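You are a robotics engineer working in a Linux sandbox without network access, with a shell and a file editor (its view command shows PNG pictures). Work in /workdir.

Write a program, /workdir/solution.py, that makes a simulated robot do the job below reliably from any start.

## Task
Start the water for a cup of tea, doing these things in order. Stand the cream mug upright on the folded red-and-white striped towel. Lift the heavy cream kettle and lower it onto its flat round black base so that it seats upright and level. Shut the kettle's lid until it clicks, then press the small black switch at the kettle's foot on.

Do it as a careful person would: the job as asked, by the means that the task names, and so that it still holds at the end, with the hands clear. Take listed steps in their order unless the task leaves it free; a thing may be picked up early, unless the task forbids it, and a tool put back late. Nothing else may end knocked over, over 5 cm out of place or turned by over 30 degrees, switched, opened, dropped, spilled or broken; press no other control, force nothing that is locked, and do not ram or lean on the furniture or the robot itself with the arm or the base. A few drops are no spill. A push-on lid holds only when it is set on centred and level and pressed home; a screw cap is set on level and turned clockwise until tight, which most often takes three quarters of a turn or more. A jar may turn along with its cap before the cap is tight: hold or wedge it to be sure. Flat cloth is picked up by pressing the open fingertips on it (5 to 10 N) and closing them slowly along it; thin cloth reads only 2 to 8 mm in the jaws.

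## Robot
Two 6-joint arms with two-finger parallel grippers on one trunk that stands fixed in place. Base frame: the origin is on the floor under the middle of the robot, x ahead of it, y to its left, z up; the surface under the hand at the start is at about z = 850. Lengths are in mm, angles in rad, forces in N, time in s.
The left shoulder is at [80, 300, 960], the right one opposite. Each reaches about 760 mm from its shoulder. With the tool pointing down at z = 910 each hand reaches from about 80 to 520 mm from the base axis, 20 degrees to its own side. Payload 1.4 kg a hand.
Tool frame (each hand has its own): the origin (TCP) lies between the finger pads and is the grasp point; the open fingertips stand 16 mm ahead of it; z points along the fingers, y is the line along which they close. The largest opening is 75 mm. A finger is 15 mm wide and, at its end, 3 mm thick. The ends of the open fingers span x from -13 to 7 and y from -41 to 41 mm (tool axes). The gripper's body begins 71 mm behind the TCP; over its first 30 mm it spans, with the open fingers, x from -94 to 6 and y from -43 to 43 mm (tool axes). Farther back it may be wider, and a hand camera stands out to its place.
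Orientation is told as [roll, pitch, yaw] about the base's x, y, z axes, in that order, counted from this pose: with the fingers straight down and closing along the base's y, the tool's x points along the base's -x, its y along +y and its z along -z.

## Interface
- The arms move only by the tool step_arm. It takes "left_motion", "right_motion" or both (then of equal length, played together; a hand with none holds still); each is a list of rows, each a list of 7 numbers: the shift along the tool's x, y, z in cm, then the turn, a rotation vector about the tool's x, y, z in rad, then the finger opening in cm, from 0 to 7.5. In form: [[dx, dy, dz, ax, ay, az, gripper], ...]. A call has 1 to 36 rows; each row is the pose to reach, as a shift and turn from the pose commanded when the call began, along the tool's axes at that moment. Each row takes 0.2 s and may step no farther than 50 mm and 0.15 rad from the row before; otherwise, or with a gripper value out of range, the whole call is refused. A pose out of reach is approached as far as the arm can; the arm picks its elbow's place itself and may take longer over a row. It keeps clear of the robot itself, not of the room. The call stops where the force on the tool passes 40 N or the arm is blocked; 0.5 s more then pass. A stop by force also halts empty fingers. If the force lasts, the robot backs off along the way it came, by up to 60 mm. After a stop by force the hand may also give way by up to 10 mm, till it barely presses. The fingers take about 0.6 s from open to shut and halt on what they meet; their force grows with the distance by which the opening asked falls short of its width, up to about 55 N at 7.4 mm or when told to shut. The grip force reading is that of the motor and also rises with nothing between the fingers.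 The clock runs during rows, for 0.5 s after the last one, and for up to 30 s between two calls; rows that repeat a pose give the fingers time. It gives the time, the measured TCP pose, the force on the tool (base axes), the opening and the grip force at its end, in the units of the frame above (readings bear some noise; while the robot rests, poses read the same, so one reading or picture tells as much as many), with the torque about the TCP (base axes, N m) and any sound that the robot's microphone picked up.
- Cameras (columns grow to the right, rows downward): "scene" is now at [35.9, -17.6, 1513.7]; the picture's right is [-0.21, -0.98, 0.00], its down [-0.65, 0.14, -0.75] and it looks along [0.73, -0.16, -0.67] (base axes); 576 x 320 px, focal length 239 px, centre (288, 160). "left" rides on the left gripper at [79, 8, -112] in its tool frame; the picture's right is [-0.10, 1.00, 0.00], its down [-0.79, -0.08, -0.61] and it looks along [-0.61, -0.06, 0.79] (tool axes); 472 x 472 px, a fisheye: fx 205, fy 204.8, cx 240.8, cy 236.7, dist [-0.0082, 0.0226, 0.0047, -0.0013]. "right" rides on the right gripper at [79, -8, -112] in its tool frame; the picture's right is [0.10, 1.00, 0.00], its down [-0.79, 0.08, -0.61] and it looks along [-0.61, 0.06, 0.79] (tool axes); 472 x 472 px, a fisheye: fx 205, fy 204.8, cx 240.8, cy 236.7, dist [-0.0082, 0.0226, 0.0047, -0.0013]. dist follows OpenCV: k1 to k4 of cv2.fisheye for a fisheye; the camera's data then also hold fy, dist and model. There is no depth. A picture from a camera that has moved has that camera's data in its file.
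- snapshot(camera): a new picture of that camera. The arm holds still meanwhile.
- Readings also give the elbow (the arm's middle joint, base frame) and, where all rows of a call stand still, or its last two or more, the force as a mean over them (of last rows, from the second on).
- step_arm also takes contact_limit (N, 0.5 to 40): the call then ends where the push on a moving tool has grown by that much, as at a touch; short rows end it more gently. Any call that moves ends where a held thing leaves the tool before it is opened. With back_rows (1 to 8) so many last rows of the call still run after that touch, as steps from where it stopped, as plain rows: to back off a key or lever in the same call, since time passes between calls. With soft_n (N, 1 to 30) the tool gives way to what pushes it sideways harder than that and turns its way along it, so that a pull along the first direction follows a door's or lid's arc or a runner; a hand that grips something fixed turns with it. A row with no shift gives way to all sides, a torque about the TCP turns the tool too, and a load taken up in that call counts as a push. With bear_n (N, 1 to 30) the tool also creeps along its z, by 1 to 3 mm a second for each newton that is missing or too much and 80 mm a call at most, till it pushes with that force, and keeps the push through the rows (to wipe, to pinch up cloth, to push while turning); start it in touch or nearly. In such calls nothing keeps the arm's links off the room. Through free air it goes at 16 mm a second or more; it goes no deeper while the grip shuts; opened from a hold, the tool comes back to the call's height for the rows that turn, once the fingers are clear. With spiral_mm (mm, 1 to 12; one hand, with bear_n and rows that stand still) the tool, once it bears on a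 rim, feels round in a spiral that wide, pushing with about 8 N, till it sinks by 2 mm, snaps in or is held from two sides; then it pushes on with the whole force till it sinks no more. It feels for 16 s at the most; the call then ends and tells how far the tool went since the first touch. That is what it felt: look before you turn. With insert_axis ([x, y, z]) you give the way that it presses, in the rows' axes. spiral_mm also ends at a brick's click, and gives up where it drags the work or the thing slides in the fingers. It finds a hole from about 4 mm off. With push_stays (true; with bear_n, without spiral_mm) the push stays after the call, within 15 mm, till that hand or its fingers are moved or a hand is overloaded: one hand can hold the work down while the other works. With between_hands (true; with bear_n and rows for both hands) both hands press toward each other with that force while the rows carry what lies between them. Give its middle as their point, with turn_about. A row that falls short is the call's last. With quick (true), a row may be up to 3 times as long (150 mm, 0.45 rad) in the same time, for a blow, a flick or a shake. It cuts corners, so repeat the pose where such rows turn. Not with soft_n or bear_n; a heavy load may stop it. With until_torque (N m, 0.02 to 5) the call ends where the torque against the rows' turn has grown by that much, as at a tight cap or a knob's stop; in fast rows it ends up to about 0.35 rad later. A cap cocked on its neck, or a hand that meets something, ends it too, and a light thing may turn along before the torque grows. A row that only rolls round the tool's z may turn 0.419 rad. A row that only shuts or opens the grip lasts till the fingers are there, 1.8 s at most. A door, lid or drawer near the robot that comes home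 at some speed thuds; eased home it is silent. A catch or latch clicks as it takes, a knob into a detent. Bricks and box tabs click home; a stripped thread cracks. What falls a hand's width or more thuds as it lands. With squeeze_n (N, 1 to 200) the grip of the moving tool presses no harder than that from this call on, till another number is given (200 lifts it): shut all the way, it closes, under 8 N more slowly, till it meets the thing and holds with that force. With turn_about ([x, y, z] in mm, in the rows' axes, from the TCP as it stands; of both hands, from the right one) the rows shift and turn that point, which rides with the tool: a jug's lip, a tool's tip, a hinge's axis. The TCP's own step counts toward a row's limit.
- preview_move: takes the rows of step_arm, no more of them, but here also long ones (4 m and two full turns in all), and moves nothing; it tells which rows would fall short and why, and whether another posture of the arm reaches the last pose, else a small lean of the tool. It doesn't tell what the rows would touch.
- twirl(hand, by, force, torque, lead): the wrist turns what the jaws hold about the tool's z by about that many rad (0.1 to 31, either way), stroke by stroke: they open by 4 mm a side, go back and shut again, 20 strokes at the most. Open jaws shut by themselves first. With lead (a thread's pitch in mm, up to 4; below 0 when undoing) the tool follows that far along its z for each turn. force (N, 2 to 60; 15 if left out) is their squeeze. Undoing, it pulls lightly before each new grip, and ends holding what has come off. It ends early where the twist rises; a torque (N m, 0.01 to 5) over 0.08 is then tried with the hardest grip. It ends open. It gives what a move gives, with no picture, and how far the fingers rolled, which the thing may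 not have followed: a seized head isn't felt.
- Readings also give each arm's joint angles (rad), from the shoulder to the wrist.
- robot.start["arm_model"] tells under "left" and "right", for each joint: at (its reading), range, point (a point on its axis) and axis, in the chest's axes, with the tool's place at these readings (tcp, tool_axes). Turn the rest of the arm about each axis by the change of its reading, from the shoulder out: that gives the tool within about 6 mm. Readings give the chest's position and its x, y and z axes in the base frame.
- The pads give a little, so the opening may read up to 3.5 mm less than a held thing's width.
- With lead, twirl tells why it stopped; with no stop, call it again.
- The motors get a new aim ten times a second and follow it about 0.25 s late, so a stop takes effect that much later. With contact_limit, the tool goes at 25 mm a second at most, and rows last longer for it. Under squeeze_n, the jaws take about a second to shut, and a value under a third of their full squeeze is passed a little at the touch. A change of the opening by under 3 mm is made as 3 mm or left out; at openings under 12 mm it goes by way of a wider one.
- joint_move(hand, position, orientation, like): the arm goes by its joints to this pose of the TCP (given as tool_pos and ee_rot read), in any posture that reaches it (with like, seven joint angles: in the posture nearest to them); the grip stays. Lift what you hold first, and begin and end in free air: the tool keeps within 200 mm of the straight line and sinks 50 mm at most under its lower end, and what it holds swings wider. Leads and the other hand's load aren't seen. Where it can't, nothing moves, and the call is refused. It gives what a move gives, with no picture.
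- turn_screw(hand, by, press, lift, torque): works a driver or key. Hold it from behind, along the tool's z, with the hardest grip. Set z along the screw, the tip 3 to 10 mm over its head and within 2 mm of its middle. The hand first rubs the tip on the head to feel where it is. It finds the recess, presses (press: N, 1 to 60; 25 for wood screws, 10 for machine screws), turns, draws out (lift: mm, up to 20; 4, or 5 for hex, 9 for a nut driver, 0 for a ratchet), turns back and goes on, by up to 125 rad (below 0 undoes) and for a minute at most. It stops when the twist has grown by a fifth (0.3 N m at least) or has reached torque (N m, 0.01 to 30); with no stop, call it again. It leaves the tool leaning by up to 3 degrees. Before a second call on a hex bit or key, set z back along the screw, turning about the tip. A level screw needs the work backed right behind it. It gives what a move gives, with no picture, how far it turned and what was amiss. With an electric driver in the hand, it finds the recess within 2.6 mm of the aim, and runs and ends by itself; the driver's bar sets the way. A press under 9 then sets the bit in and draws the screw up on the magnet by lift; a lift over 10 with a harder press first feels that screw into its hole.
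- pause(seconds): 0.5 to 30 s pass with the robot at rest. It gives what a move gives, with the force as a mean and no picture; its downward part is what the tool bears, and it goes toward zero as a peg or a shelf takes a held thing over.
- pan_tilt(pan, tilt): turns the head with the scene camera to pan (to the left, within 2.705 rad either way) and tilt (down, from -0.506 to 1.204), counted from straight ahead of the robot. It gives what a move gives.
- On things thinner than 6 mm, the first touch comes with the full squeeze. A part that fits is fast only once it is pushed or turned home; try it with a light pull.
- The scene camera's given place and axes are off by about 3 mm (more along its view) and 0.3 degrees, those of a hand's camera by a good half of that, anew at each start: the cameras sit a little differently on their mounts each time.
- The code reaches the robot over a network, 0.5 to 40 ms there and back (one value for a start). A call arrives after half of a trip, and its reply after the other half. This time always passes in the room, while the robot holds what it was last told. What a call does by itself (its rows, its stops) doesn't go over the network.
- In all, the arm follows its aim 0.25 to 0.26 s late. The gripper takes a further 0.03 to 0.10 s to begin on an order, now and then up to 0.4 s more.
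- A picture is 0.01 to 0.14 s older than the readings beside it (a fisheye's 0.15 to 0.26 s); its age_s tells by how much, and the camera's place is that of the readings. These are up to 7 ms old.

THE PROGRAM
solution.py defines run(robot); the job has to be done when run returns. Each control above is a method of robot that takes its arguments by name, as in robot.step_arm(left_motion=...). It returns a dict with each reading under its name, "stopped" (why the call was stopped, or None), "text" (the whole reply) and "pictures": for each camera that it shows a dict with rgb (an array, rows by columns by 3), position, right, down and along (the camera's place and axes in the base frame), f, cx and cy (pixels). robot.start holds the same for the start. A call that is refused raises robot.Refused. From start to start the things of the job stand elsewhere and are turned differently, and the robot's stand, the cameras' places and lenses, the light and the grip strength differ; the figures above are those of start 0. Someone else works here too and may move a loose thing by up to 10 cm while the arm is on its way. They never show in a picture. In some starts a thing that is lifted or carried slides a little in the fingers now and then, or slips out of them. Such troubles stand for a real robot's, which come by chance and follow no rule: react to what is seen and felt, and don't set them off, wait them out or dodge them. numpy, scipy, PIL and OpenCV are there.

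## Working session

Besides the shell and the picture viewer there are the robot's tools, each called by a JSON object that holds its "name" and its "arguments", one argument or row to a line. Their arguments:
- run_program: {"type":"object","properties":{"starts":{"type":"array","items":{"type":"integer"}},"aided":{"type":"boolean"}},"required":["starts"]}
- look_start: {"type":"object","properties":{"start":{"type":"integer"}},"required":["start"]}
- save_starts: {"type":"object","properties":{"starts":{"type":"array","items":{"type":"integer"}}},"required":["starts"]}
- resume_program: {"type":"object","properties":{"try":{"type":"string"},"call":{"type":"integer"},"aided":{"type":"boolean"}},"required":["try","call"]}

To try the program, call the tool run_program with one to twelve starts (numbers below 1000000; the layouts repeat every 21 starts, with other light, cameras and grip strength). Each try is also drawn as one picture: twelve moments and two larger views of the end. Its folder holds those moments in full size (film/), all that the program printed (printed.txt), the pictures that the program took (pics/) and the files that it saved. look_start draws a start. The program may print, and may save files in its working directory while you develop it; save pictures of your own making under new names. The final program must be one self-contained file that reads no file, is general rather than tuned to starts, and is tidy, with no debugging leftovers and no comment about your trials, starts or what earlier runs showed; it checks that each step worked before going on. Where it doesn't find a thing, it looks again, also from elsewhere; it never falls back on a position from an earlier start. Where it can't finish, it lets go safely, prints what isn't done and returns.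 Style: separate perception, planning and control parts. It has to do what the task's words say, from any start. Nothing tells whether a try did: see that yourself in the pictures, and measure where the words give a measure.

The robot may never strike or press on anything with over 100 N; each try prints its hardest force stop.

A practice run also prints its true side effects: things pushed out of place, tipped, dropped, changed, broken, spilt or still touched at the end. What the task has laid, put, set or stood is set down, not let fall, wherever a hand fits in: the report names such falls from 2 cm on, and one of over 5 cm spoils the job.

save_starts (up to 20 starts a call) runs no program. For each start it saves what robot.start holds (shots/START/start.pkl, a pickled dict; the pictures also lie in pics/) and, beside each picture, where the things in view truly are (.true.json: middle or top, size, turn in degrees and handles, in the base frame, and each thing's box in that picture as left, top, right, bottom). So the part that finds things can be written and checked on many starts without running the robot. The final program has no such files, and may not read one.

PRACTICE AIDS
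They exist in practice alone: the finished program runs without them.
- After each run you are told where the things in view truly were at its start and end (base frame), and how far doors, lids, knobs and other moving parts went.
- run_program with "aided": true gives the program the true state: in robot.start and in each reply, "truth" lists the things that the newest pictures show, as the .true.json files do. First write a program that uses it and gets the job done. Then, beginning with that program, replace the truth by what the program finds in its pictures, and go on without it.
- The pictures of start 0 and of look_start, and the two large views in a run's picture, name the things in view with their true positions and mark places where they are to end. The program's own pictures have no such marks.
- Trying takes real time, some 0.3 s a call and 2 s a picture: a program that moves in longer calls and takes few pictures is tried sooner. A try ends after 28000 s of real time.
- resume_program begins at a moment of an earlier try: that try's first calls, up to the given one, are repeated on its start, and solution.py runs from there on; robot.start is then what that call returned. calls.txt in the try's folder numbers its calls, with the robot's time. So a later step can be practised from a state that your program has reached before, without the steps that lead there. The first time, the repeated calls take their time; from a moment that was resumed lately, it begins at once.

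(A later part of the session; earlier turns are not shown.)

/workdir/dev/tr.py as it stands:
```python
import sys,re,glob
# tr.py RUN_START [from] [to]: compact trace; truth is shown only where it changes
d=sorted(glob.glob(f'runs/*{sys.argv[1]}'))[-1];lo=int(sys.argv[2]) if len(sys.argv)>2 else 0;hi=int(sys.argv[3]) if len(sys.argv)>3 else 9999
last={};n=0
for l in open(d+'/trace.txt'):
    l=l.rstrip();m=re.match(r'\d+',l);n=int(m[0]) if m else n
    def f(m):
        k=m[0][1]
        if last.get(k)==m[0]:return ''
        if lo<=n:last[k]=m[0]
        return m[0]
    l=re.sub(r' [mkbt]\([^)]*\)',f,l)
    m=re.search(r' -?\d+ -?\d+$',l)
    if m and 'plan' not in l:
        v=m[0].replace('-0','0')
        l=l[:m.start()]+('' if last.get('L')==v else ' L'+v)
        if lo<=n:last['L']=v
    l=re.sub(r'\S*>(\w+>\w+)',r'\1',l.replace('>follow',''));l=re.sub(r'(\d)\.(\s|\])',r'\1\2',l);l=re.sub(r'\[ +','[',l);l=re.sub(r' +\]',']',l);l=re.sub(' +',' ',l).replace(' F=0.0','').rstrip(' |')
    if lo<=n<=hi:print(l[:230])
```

```bash
cd /workdir && cat src/35_finding.py; grep -n "^def \|^class \|    def " src/30_picture.py; sed -n '/def matches/,/^def contours_of/p;/^def is_shown/,/^$/p' src/30_picture.py
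```

```text
WORKTOP = np.array([(330.0, -720.0), (900.0, 720.0)])  # corners of the area that is searched
SUPPORTS = {"mug": "towel", "kettle": "base"}


def likely_places(picture, thing, count):
    """The spots on the counter where the thing's round outline lies best on edges."""
    tile = np.stack(np.meshgrid(*[np.arange(-56.0, 57, 8)] * 2), -1).reshape(-1, 2)
    steps = np.c_[tile, np.zeros((len(tile), 4))]
    spots, merits = [], []
    for x in np.arange(WORKTOP[0, 0] + 60, WORKTOP[1, 0], 120):
        for y in np.arange(WORKTOP[0, 1] + 60, WORKTOP[1, 1], 120):
            contour = Contour(picture, thing.at(upright(x, y, COUNTER_Z)), whole=True)
            spots.append(tile + (x, y))
            merits.append(contour.nearness(steps, np.array([x, y, COUNTER_Z]), 2.0).mean(1))
    spots, merits, best = np.concatenate(spots), np.concatenate(merits), []
    for _ in range(count):
        best.append(spots[merits.argmax()])
        merits = np.where(np.linalg.norm(spots - best[-1], axis=1) < 40, 0, merits)
    return best


def counter_level(picture):
    points = np.stack(np.meshgrid(np.arange(450, 800, 25), np.arange(-500, 500, 25), COUNTER_Z), -1).reshape(-1, 3)
    levels = picture.lookup(picture.cream, picture.project(points[picture.shows(points, [])]))
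    return np.median(levels if len(levels) else picture.cream)


def is_bare(picture, spot, radius, hiders):
    """Whether all that the picture shows within the radius of this spot looks like the grey counter."""
    points = (spot + polar(np.linspace(0.2, 1, 5)[:, None] * radius, np.arange(20) * np.pi / 10)).reshape(-1, 3)
    pixels = picture.project(points[picture.shows(points + 3 * Z, hiders)])
    level, colour = picture.lookup(picture.cream, pixels) / counter_level(picture), picture.lookup(picture.rgb, pixels)
    colour = colour / np.median(picture.rgb, axis=(0, 1))
    return np.sum((level < 0.45) | (level > 1.5) | (colour[:, 0] > 1.3 * colour[:, 2])) < 8


def has_its_shade(picture, thing, hiders):
    """Whether the thing's body shows as bright or as dark as it should, compared with the counter."""
    shape, facing = thing.shape, bearing(picture.eye - thing.position)
    angles, shares = (a.ravel() for a in np.meshgrid(np.linspace(-1, 1, 9), np.linspace(0.3, 0.9, 5)))
    if shape.SHADE == BRIGHT:
        body = thing.position + polar(0.85 * shape.RADIUS, facing + angles, shares * shape.HEIGHT)
    else:
        body = thing.position + polar(0.9 * shape.RADIUS * shares, 2.8 * angles, shape.HEIGHT)
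    levels = picture.lookup(picture.cream, picture.project(body[picture.shows(body, hiders)])) / counter_level(picture)
    return len(levels) >= 8 and (np.median(levels) > 1.05 if shape.SHADE == BRIGHT else np.percentile(levels, 85) < 0.55)


def face_handle(picture, thing, hiders):
    """Turn the thing about its axis to where the picture shows its handle."""
    def merit(yaw):
        contour = Contour(picture, thing.at(upright(*thing.position, yaw)), hiders)
        return (contour.nearness(np.zeros((1, 6)), thing.position, 1.5) - 0.5).sum()

    thing.pose = upright(*thing.position, max(np.arange(0, 360, 6) * DEG, key=merit))


def is_shown(picture, thing, hiders=(), least=0.6):
    """True or False; None if too little of the thing is in view to tell."""
    contour = Contour(picture, thing, hiders)
    return contour.support() >= least if len(contour) >= 20 else None


def find_thing(picture, name, shape, others):
    """Search the counter for the mug, the kettle or the base; None if the picture doesn't show it."""
    best, best_merit = None, 0
    template = Thing(name, shape, np.eye(4))
    for spot in likely_places(picture, template, 5):
        thing = template.at(upright(*spot, COUNTER_Z))
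        stand_on_support(picture, thing, others)
        if not has_its_shade(picture, thing, others):
            continue
        search_thing([picture], thing, spread_of(6, 0, 0, 0), 2.5, others, whole=True)
        if name != "base":
            face_handle(picture, thing, others)
        refine([picture], [thing], [spread_of(5, 0, 0, 6)], others, reaches=(3, 2, 2))
        contour = Contour(picture, thing, others)
        merit = contour.matches() - 0.7 * len(contour)
        if len(contour) >= 25 and merit > best_merit:
            best, best_merit = thing, merit
    return best


def stand_on_support(picture, thing, others):
    """Slide the mug or the kettle along its line of sight up onto the towel or the base, if that lies there."""
    for support in others:
        if SUPPORTS.get(thing.name) == support.name:
            ray = picture.eye - thing.position
            raised = shifted(thing.pose, ray * (COUNTER_Z + support.shape.SEAT - thing.position[2]) / ray[2])
            if support.distance(raised[None, :3, 3] - 8 * Z)[0] < 0:
                thing.pose = raised


def at_rest(thing, others):
    """The thing upright on the counter, or on the towel or the base if that lies under its middle."""
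    under = np.r_[thing.position[:2], COUNTER_Z + 9]
    seats = [t.shape.SEAT for t in others if t.name in SUPPORTS.values() and t.distance(under[None])[0] < 0]
    return thing.at(upright(*under[:2], COUNTER_Z + max(seats, default=0), yaw_of(thing.pose)))


def towel_evidence(picture, points, hiders):
    """For a grid of points: which are in view, which show striped cloth, and which its white stripes."""
    pixels = picture.project(points)
    colour = cv2.remap(picture.rgb, pixels.astype(np.float32), None, cv2.INTER_LINEAR)
    seen = picture.lookup(picture.clear, pixels) > 0
    if not seen.any():
        return seen, seen, seen
    colour /= np.median(picture.rgb[picture.clear > 0], axis=0) + 1
    red = seen & (colour[..., 0] > 1.6 * colour[..., 1:].max(-1)) & (colour[..., 0] > 0.3)
    cloth = cv2.morphologyEx(np.uint8(red), cv2.MORPH_CLOSE, np.ones((9, 9), np.uint8)) > 0
    near = cv2.dilate(np.uint8(red), np.ones((41, 41), np.uint8)) > 0
    seen[near] = picture.shows(points[near], hiders)
    return seen, cloth & seen, cloth & seen & ~red & (colour.min(-1) > 0.7)


def find_towel(pictures, hiders, expected=None):
    """Search the counter, seen from above, for a square of red and white stripes."""
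    cell = 4.0
    x, y = np.meshgrid(*(np.arange(low, high, cell) for low, high in WORKTOP.T), indexing="ij")
    points = np.stack([x, y, np.full(x.shape, COUNTER_Z + 0.6 * Towel.HEIGHT)], -1)
    seen, cloth, white = np.any([towel_evidence(picture, points, hiders) for picture in pictures], axis=0)
    evidence = 1.6 * cloth - 0.6 * seen
    pull = 0 if expected is None else np.minimum(np.linalg.norm(points - expected.position, axis=-1), 100) / 2000
    offsets = np.stack(np.meshgrid(*[np.arange(-36, 37) * cell] * 2, [0], indexing="ij"), -1)[:, :, 0]
    best, best_merit = None, 0.3
    for yaw in np.arange(0, 90, 7.5) * DEG:
        out = np.abs(offsets @ turn(yaw * Z)).max(-1) - Towel.SIDE / 2
        inside, rim = np.float32(out < 0), np.float32((out > 0) & (out < 24))
        sums = [cv2.filter2D(np.float32(image), -1, kernel / inside.sum(), borderType=cv2.BORDER_CONSTANT)
                for image, kernel in ((evidence, inside), (cloth, rim), (white, inside))]
        merit = (sums[0] - sums[1] - pull) * (sums[2] > 0.12 * sums[0])
        at = np.unravel_index(merit.argmax(), merit.shape)
        if merit[at] > best_merit:
            best, best_merit = Thing("towel", Towel(), upright(x[at], y[at], COUNTER_Z, yaw)), merit[at]
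    return best


def lamp_is_lit(picture, kettle):
    """Whether the switch glows blue, as it does while the kettle heats."""
    frame = kettle.pose @ kettle.shape.switch_frame()
    patch = np.stack(np.meshgrid(np.arange(24, 56), np.arange(-14, 15), 1), -1).reshape(-1, 3)
    colour = picture.lookup(picture.rgb, picture.project(to_world(frame, patch)))
    colour /= np.median(picture.rgb[picture.clear > 0], axis=0) + 1
    return np.mean(colour[:, 2] > 1.35 * colour[:, 0] + 0.08) > 0.06


4:def spread_of(across, up, lean, yaw):
8:def camera_pose(data):
13:class Picture:
17:    def __init__(self, data, pose, spread, pivot=None):
31:    def eye(self):
34:    def project(self, points):
45:    def lookup(self, image, pixels):
50:    def cover(self, points, margin=0):
57:    def cover_balls(self, balls):
65:    def shows(self, points, hiders):
79:    def edge_distances(self):
92:class Contour:
95:    def __init__(self, picture, thing, others=(), whole=False):
106:    def __len__(self):
109:    def jacobian(self, pivot):
114:    def nearness(self, steps, pivot, tolerance):
124:    def find_edges(self, reach):
136:    def matches(self):
141:    def support(self):
145:def contours_of(picture, things, hiders=()):
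150:def search_step(contours, pivot, spread, widest, tries=2000):
167:def search_thing(pictures, thing, spread, widest, hiders=(), whole=False, pivot=None):
174:def search_camera(picture, things, hiders=()):
180:def refine(pictures, things, spreads, hiders=(), reaches=(4, 3, 2, 2), priors=None):
    def matches(self):
        """How many of the points lie on an edge of the right kind."""
        offsets, found = self.find_edges(2.5)
        return int((found & (np.abs(offsets) <= 1.3)).sum())

    def support(self):
        return self.matches() / max(len(self), 1)


def contours_of(picture, things, hiders=()):
```

```bash
cd /workdir && ls runs/036_start5/pics | tr '\n' ' ' | sed 's/[0-9]*_[a-z]*.json//g; s/[0-9]*_[a-z]*.true.json//g' | tr -s ' '; python3 dev/tr.py 036_start5 118 | grep -E "survey|align" | cut -c1-100
```

```text
 000_left.png 000_right.png 000_scene.png 008_scene.png 011_left.png 013_left.png 018_left.png 020_left.png 025_left.png 028_left.png 030_left.png 033_left.png 035_left.png 038_left.png 040_left.png 043_left.png 045_left.png 048_left.png 050_left.png 053_left.png 055_scene.png 056_left.png 057_left.png 069_scene.png 072_right.png 076_right.png 080_right.png 083_right.png 090_right.png 098_scene.png 101_left.png 103_right.png 106_right.png 109_right.png 111_right.png 116_right.png 117_scene.png 118_left.png 120_right.png 122_right.png 125_right.png 127_right.png 129_right.png 130_scene.png 131_left.png 135_right.png 136_scene.png 137_left.png 145_scene.png 146_left.png 149_scene.png 151_right.png 166_scene.png 168_right.png 170_right.png 172_right.png 181_right.png 183_scene.png 124 survey base(695,-124,850 y0 t0.0) towel(566,404,850 y0 t0.0) kettle(696,-124,867 y-90 t0.0) mug(
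126 align right True err [6.1 -3.1 -12.7][0.3 3.7 0.4] kettle(696,-124,867 y-90 t0.0) b3/4 k96/114
139 survey base(695,-124,850 y0 t0.0) towel(566,404,850 y0 t0.0) kettle(696,-124,867 y-89 t0.0) mug(
141 align right True err [3 -3.3 -12][0 3.3 0.5] kettle(696,-124,867 y-89 t0.0) b41/42 k107/128 m36/
143 align right True err [3.6 -2.3 -13.1][0.5 2.5 0.6] kettle(697,-125,867 y-89 t0.0) b40/43 k79/89 
145 align right True err [4.1 -3.3 -12.6][0.2 2.5 1.2] kettle(696,-125,867 y-88 t0.0) b41/42 k71/80 
153 align right True err [2.9 -0.4 -13.8][0 2.9 -0.7] kettle(697,-125,867 y-91 t0.0) b41/43 k109/129
155 survey base(696,-123,850 y0 t0.0) towel(566,404,850 y0 t0.0) kettle(696,-124,867 y-89 t0.0) mug(
```

```bash
cd /workdir && python3 - <<'E'
import cv2,numpy as np
d='runs/036_start5/pics/'
a=[cv2.resize(cv2.imread(d+f)[70:190,260:380],(400,400),interpolation=cv2.INTER_CUBIC) for f in('149_scene.png','166_scene.png','183_scene.png')]
b=[cv2.resize(cv2.imread(d+f)[::-1,::-1],(400,400)) for f in('151_right.png','168_right.png','181_right.png')]
cv2.imwrite('view/v.png',np.vstack([np.hstack(a),np.hstack(b)]))
E
```

```text
(no output)
```

View /workdir/view/v.png

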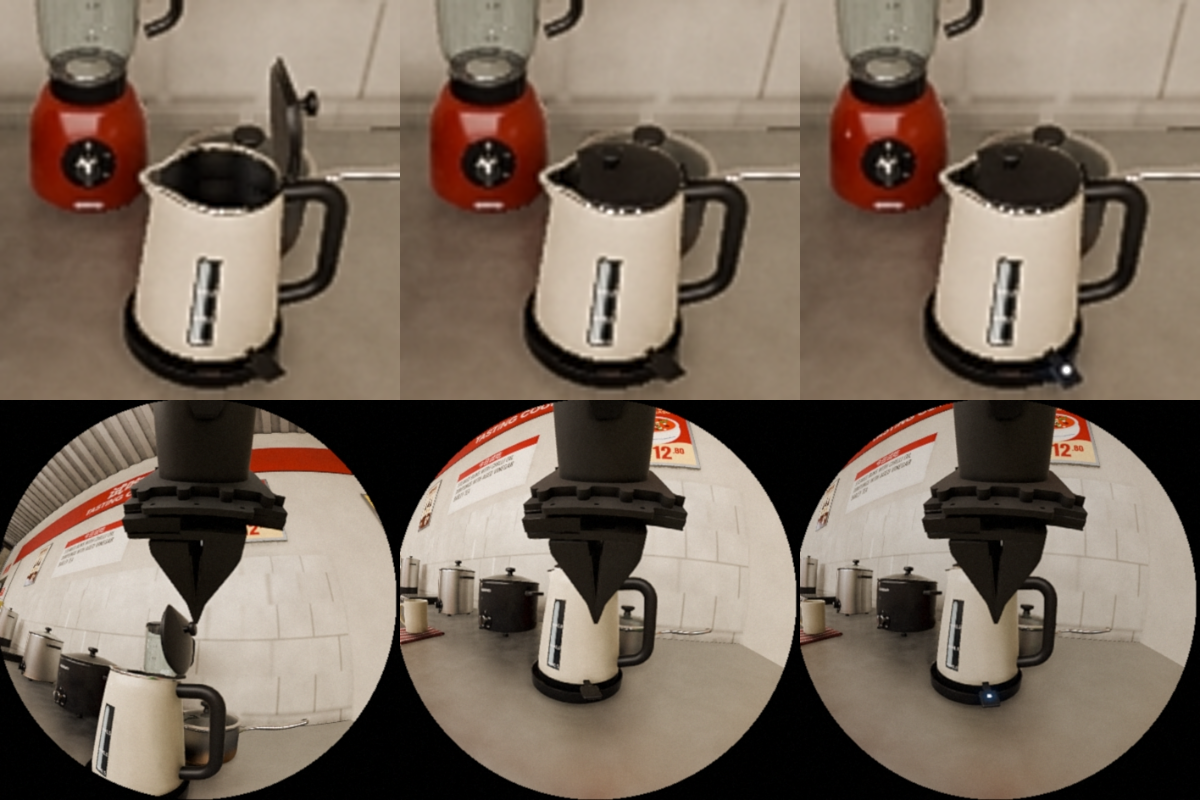

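```bash
cd /workdir && grep -h -o "[a-z_]*>[a-z_>]* p=.*heard: [a-z ,]*" runs/0{23,24,26,36}_*/trace.txt | sed -E 's/ p=.*heard/ heard/; s/ [mk]$//' | sort | uniq -c; for r in 036_start1 026_start1 026_start10 023_start3 036_start2 036_start5 036_start8 036_start11; do echo == $r; python3 dev/tr.py $r | grep -E "plan kettle|>slide|survey" | sed -E 's/ w=[0-9.]*//; s/base.*(kettle\([^)]*\)).*/\1/; s/seat_kettle>//; s/ [mbt]\([^)]*\)//g' | grep -A99 -B1 "plan kettle.*slide" | grep -B99 -m1 "plan kettle.*lift" | cut -c1-130; done
```

```text
     15 shut_lid>press>follow heard: click
     14 switch_on>press>follow heard: click
      2 switch_on>press>follow heard: click stopped in row 
== 036_start1
52 survey kettle(682,194,850 y-163 t0.0)
 plan kettle left slide tilt 70 phi -70 goal [582 94 850] -88 burden [0.83, 0.93]
65 101s l5 slide p=[574 145 934] off=[0.7 0.7 1.6][-0.9 0.4 0.3] F=3.5 k(681,195,850 y-163 t0)
66 108s l36 slide p=[590 21 936] off=[-9.9 46.4 4.2][-0.3 -1.1 -20.1] F=3.5 k(618,141,850 y-110 t0)
67 113s l21 slide p=[605 -18 940] off=[5.3 7.4 7.6][-0.1 -1 0.6] F=3.5 k(596,103,850 y-91 t0)
68 115s l4 slide p=[602 -23 940] off=[7.7 9.7 7.6][-0.1 -1 1.6] F=3.5 k(593,98,850 y-91 t0)
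69 116s l5 slide p=[604 -20 939] off=[1.2 2.5 -0.8][0.2 -0 0.2]
76 survey kettle(596,95,850 y-91 t0.0)
 plan kettle right slide tilt 70 phi -70 goal [546 95 850] -66 burden [0.9, 0.88]
86 151s r5 slide p=[614 -20 940] off=[0.7 0 5][-0.7 -0.9 0.4] F=3.5 k(595,98,850 y-90 t0)
87 156s r23 slide p=[623 -20 937] off=[12.2 -13.5 2.6][-1.3 -1.7 -4] F=3.5 k(567,85,850 y-71 t0)
88 158s r6 slide p=[617 -12 938] off=[17.8 -19.8 3.6][-1.2 -2.1 -5.2] F=3.5 k(557,88,850 y-69 t0)
89 160s r8 slide p=[618 -15 934] off=[1 -3.3 -3.6][-0.1 0.5 -0.4]
96 survey kettle(561,85,850 y-70 t0.0)
 plan kettle right lift tilt 70 phi -78 goal [716 -56 867] -90 burden [0.88, 1.0]
== 026_start1
52 survey kettle(682,194,850 y-163 t0.0)
 plan kettle left slide tilt 70 phi -60 goal [682 194 850] -113
62 96s l5 slide p=[577 147 934] off=[1.2 0.5 2][-0.8 0.1 0.3] F=3.5 k(679,196,850 y-163 t0)
63 104s l36 slide p=[649 70 936] off=[-3.9 -11.5 4][0.1 -0.2 -4.6] F=3.5 k(689,176,850 y-119 t0)
64 105s l4 slide p=[651 70 936] off=[-1.4 -11.7 4][0.1 -0.4 -3.5] F=3.5 k(690,176,850 y-118 t0)
65 107s l5 slide p=[653 75 936] off=[-1.1 -18.7 4.1][0 -0.5 -4.4] F=3.5 k(688,181,850 y-116 t0)
66 108s l6 slide p=[652 72 935] off=[-0.9 -2.5 -0.7][0.1 0.3 -0.3]
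73 survey kettle(692,177,850 y-116 t0.0)
 plan kettle left lift tilt 76 phi -78 goal [716 -56 867] -150
== 026_start10
78 survey kettle(752,53,850 y-161 t0.0)
 plan kettle right slide tilt 70 phi -30 goal [652 3 850] -86
90 139s r5 slide p=[648 11 936] off=[0.5 -1.1 2.5][-0.2 -0.2 -0] F=3.5
91 146s r36 slide p=[658 -88 937] off=[-12.3 17.7 2.6][-0.7 -1.6 -24.9] F=3.5 k(691,20,850 y-115 t0)
92 151s r22 slide p=[677 -113 934] off=[7.6 -7.4 -0.4][-1.5 -1.1 -2.4] F=3.5 k(679,1,850 y-98 t0)
93 153s r4 slide p=[674 -110 935] off=[11.9 -11.7 1.3][-1.3 -1.5 -3.5] F=3.5 k(678,1,850 y-99 t0)
94 154s r6 slide p=[675 -112 933] off=[0.5 -3 -1.9][0.1 0.2 -0.4]
101 survey kettle(685,1,850 y-99 t0.0)
 plan kettle right lift tilt 76 phi -78 goal [793 -158 867] -105
== 023_start3
67 survey kettle(710,12,850 y-176 t0.0)
 plan kettle right slide tilt 70 phi -30 goal [610 12 850] -76
79 144s r5 slide p=[603 1 933] off=[0.9 -0.4 1.7][-0.3 -0.1 -0] F=3.5
80 152s r36 slide p=[605 -78 939] off=[-38.1 15.9 8.3][0.6 -2.4 -52.2] F=3.5 k(668,7,850 y-130 t0)
81 160s r36 slide p=[651 -104 937] off=[7.1 -10.5 5.8][-0.7 -0.6 -2.5] F=3.5 k(653,-2,850 y-95 t0)
82 160s r2 slide p=[651 -104 936] off=[7.1 -10.4 5.7][-0.6 -0.6 -2.4] F=3.5
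83 162s r5 slide p=[650 -103 937] off=[13.3 -19.3 6][-0.8 -0.7 -4.2] F=3.5
84 164s r8 slide p=[651 -106 936] off=[0.9 -3.5 -0.7][-0.1 0.2 -0.4]
91 survey kettle(655,1,850 y-95 t0.0)
 plan kettle right lift tilt 70 phi -78 goal [682 -349 867] -120
== 036_start2
45 survey kettle(729,-18,850 y-94 t0.0)
 plan kettle right slide tilt 70 phi -88 goal [629 -18 850] -69 burden [1.03, 0.91]
55 92s r5 slide p=[724 -142 937] off=[-0.2 1.9 2.6][-0.4 -0.3 0.4] F=3.5
56 97s r19 slide p=[683 -150 935] off=[8 -15 1.2][-0.9 -1.5 -3.8] F=3.5 k(676,-38,850 y-91 t0)
57 99s r6 slide p=[678 -145 934] off=[10.4 -25.1 0.3][-1.1 -1.1 -5.3] F=3.5 k(668,-34,850 y-90 t0)
58 101s r8 slide p=[678 -149 933] off=[0.8 -3.9 -1.3][0 -0 -0.6]
65 survey kettle(671,-29,850 y-89 t0.0)
 plan kettle right lift tilt 76 phi -78 goal [630 -338 867] -105 burden [0.92, 0.77]
== 036_start5
55 survey kettle(614,180,850 y-71 t0.0)
 plan kettle right slide tilt 70 phi -88 goal [514 -20 850] -71 burden [1.05, 0.7]
67 107s r5 slide p=[662 66 941] off=[0.1 0.5 3.7][-0.6 -0.7 0.1] F=3.5 k(615,179,850 y-71 t0)
68 115s r36 slide p=[567 -121 938] off=[3.1 12.2 1.8][-1 -1.4 1.8] F=3.5 k(532,-0,850 y-77 t0)
69 116s r3 slide p=[565 -126 938] off=[0.9 7.5 1.5][-1 -1.3 1.7] F=3.5 k(530,-4,850 y-78 t0)
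70 117s r3 slide p=[563 -130 938] off=[0.1 10.6 1.7][-1.1 -1.1 2.5] F=3.5 k(529,-8,850 y-78 t0)
71 118s r5 slide p=[562 -128 935] off=[-1 2.1 -2.8][-0 0.3 0.4]
78 survey kettle(528,-8,850 y-78 t0.0)
 plan kettle right lift tilt 70 phi -78 goal [695 -124 867] -90 burden [0.72, 0.93]
== 036_start8
48 survey kettle(687,17,850 y-74 t0.0)
 plan kettle right slide tilt 70 phi -88 goal [587 -33 850] -74 burden [1.02, 0.81]
58 95s r5 slide p=[733 -101 936] off=[0.6 1.3 2.8][-0.7 -0.7 0.7] F=3.5 k(688,11,850 y-72 t0)
59 100s r21 slide p=[631 -155 935] off=[3.6 -3 1.6][-0.5 -1.5 -1.3] F=3.5 k(631,-36,850 y-94 t0)
60 101s r3 slide p=[628 -154 935] off=[4.4 -5.6 1.8][-0.5 -1.4 -2] F=3.5 k(629,-37,850 y-94 t0)
61 102s r5 slide p=[628 -156 932] off=[-0 -2 -2.8][-0.1 0.2 -0.3]
68 survey kettle(630,-32,850 y-93 t0.0)
 plan kettle right lift tilt 70 phi -78 goal [624 -290 867] -105 burden [0.85, 0.75]
== 036_start11
45 survey kettle(666,162,850 y-87 t0.0)
 plan kettle right slide tilt 76 phi -78 goal [566 62 850] -62 burden [1.08, 0.88]
57 92s r5 slide p=[683 44 943] off=[-0.6 1.6 2.9][-0.3 -0.5 0.5] F=3.5 k(663,160,850 y-87 t0)
58 97s r21 slide p=[637 -33 943] off=[2.3 5.3 3][0.3 -1.3 -0] F=3.5 k(601,76,850 y-79 t0)
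59 98s r3 slide p=[635 -39 943] off=[1.7 5 3.4][0.2 -1.1 -0.2] F=3.5 k(599,71,850 y-79 t0)
60 99s r5 slide p=[634 -37 940] off=[-0.9 2 -3.5][-0.1 0.3 0.3] k(599,70,850 y-79 t0)
67 survey kettle(602,74,850 y-78 t0.0)
 plan kettle right lift tilt 70 phi -78 goal [701 -130 867] -90 burden [0.91, 0.94]
```

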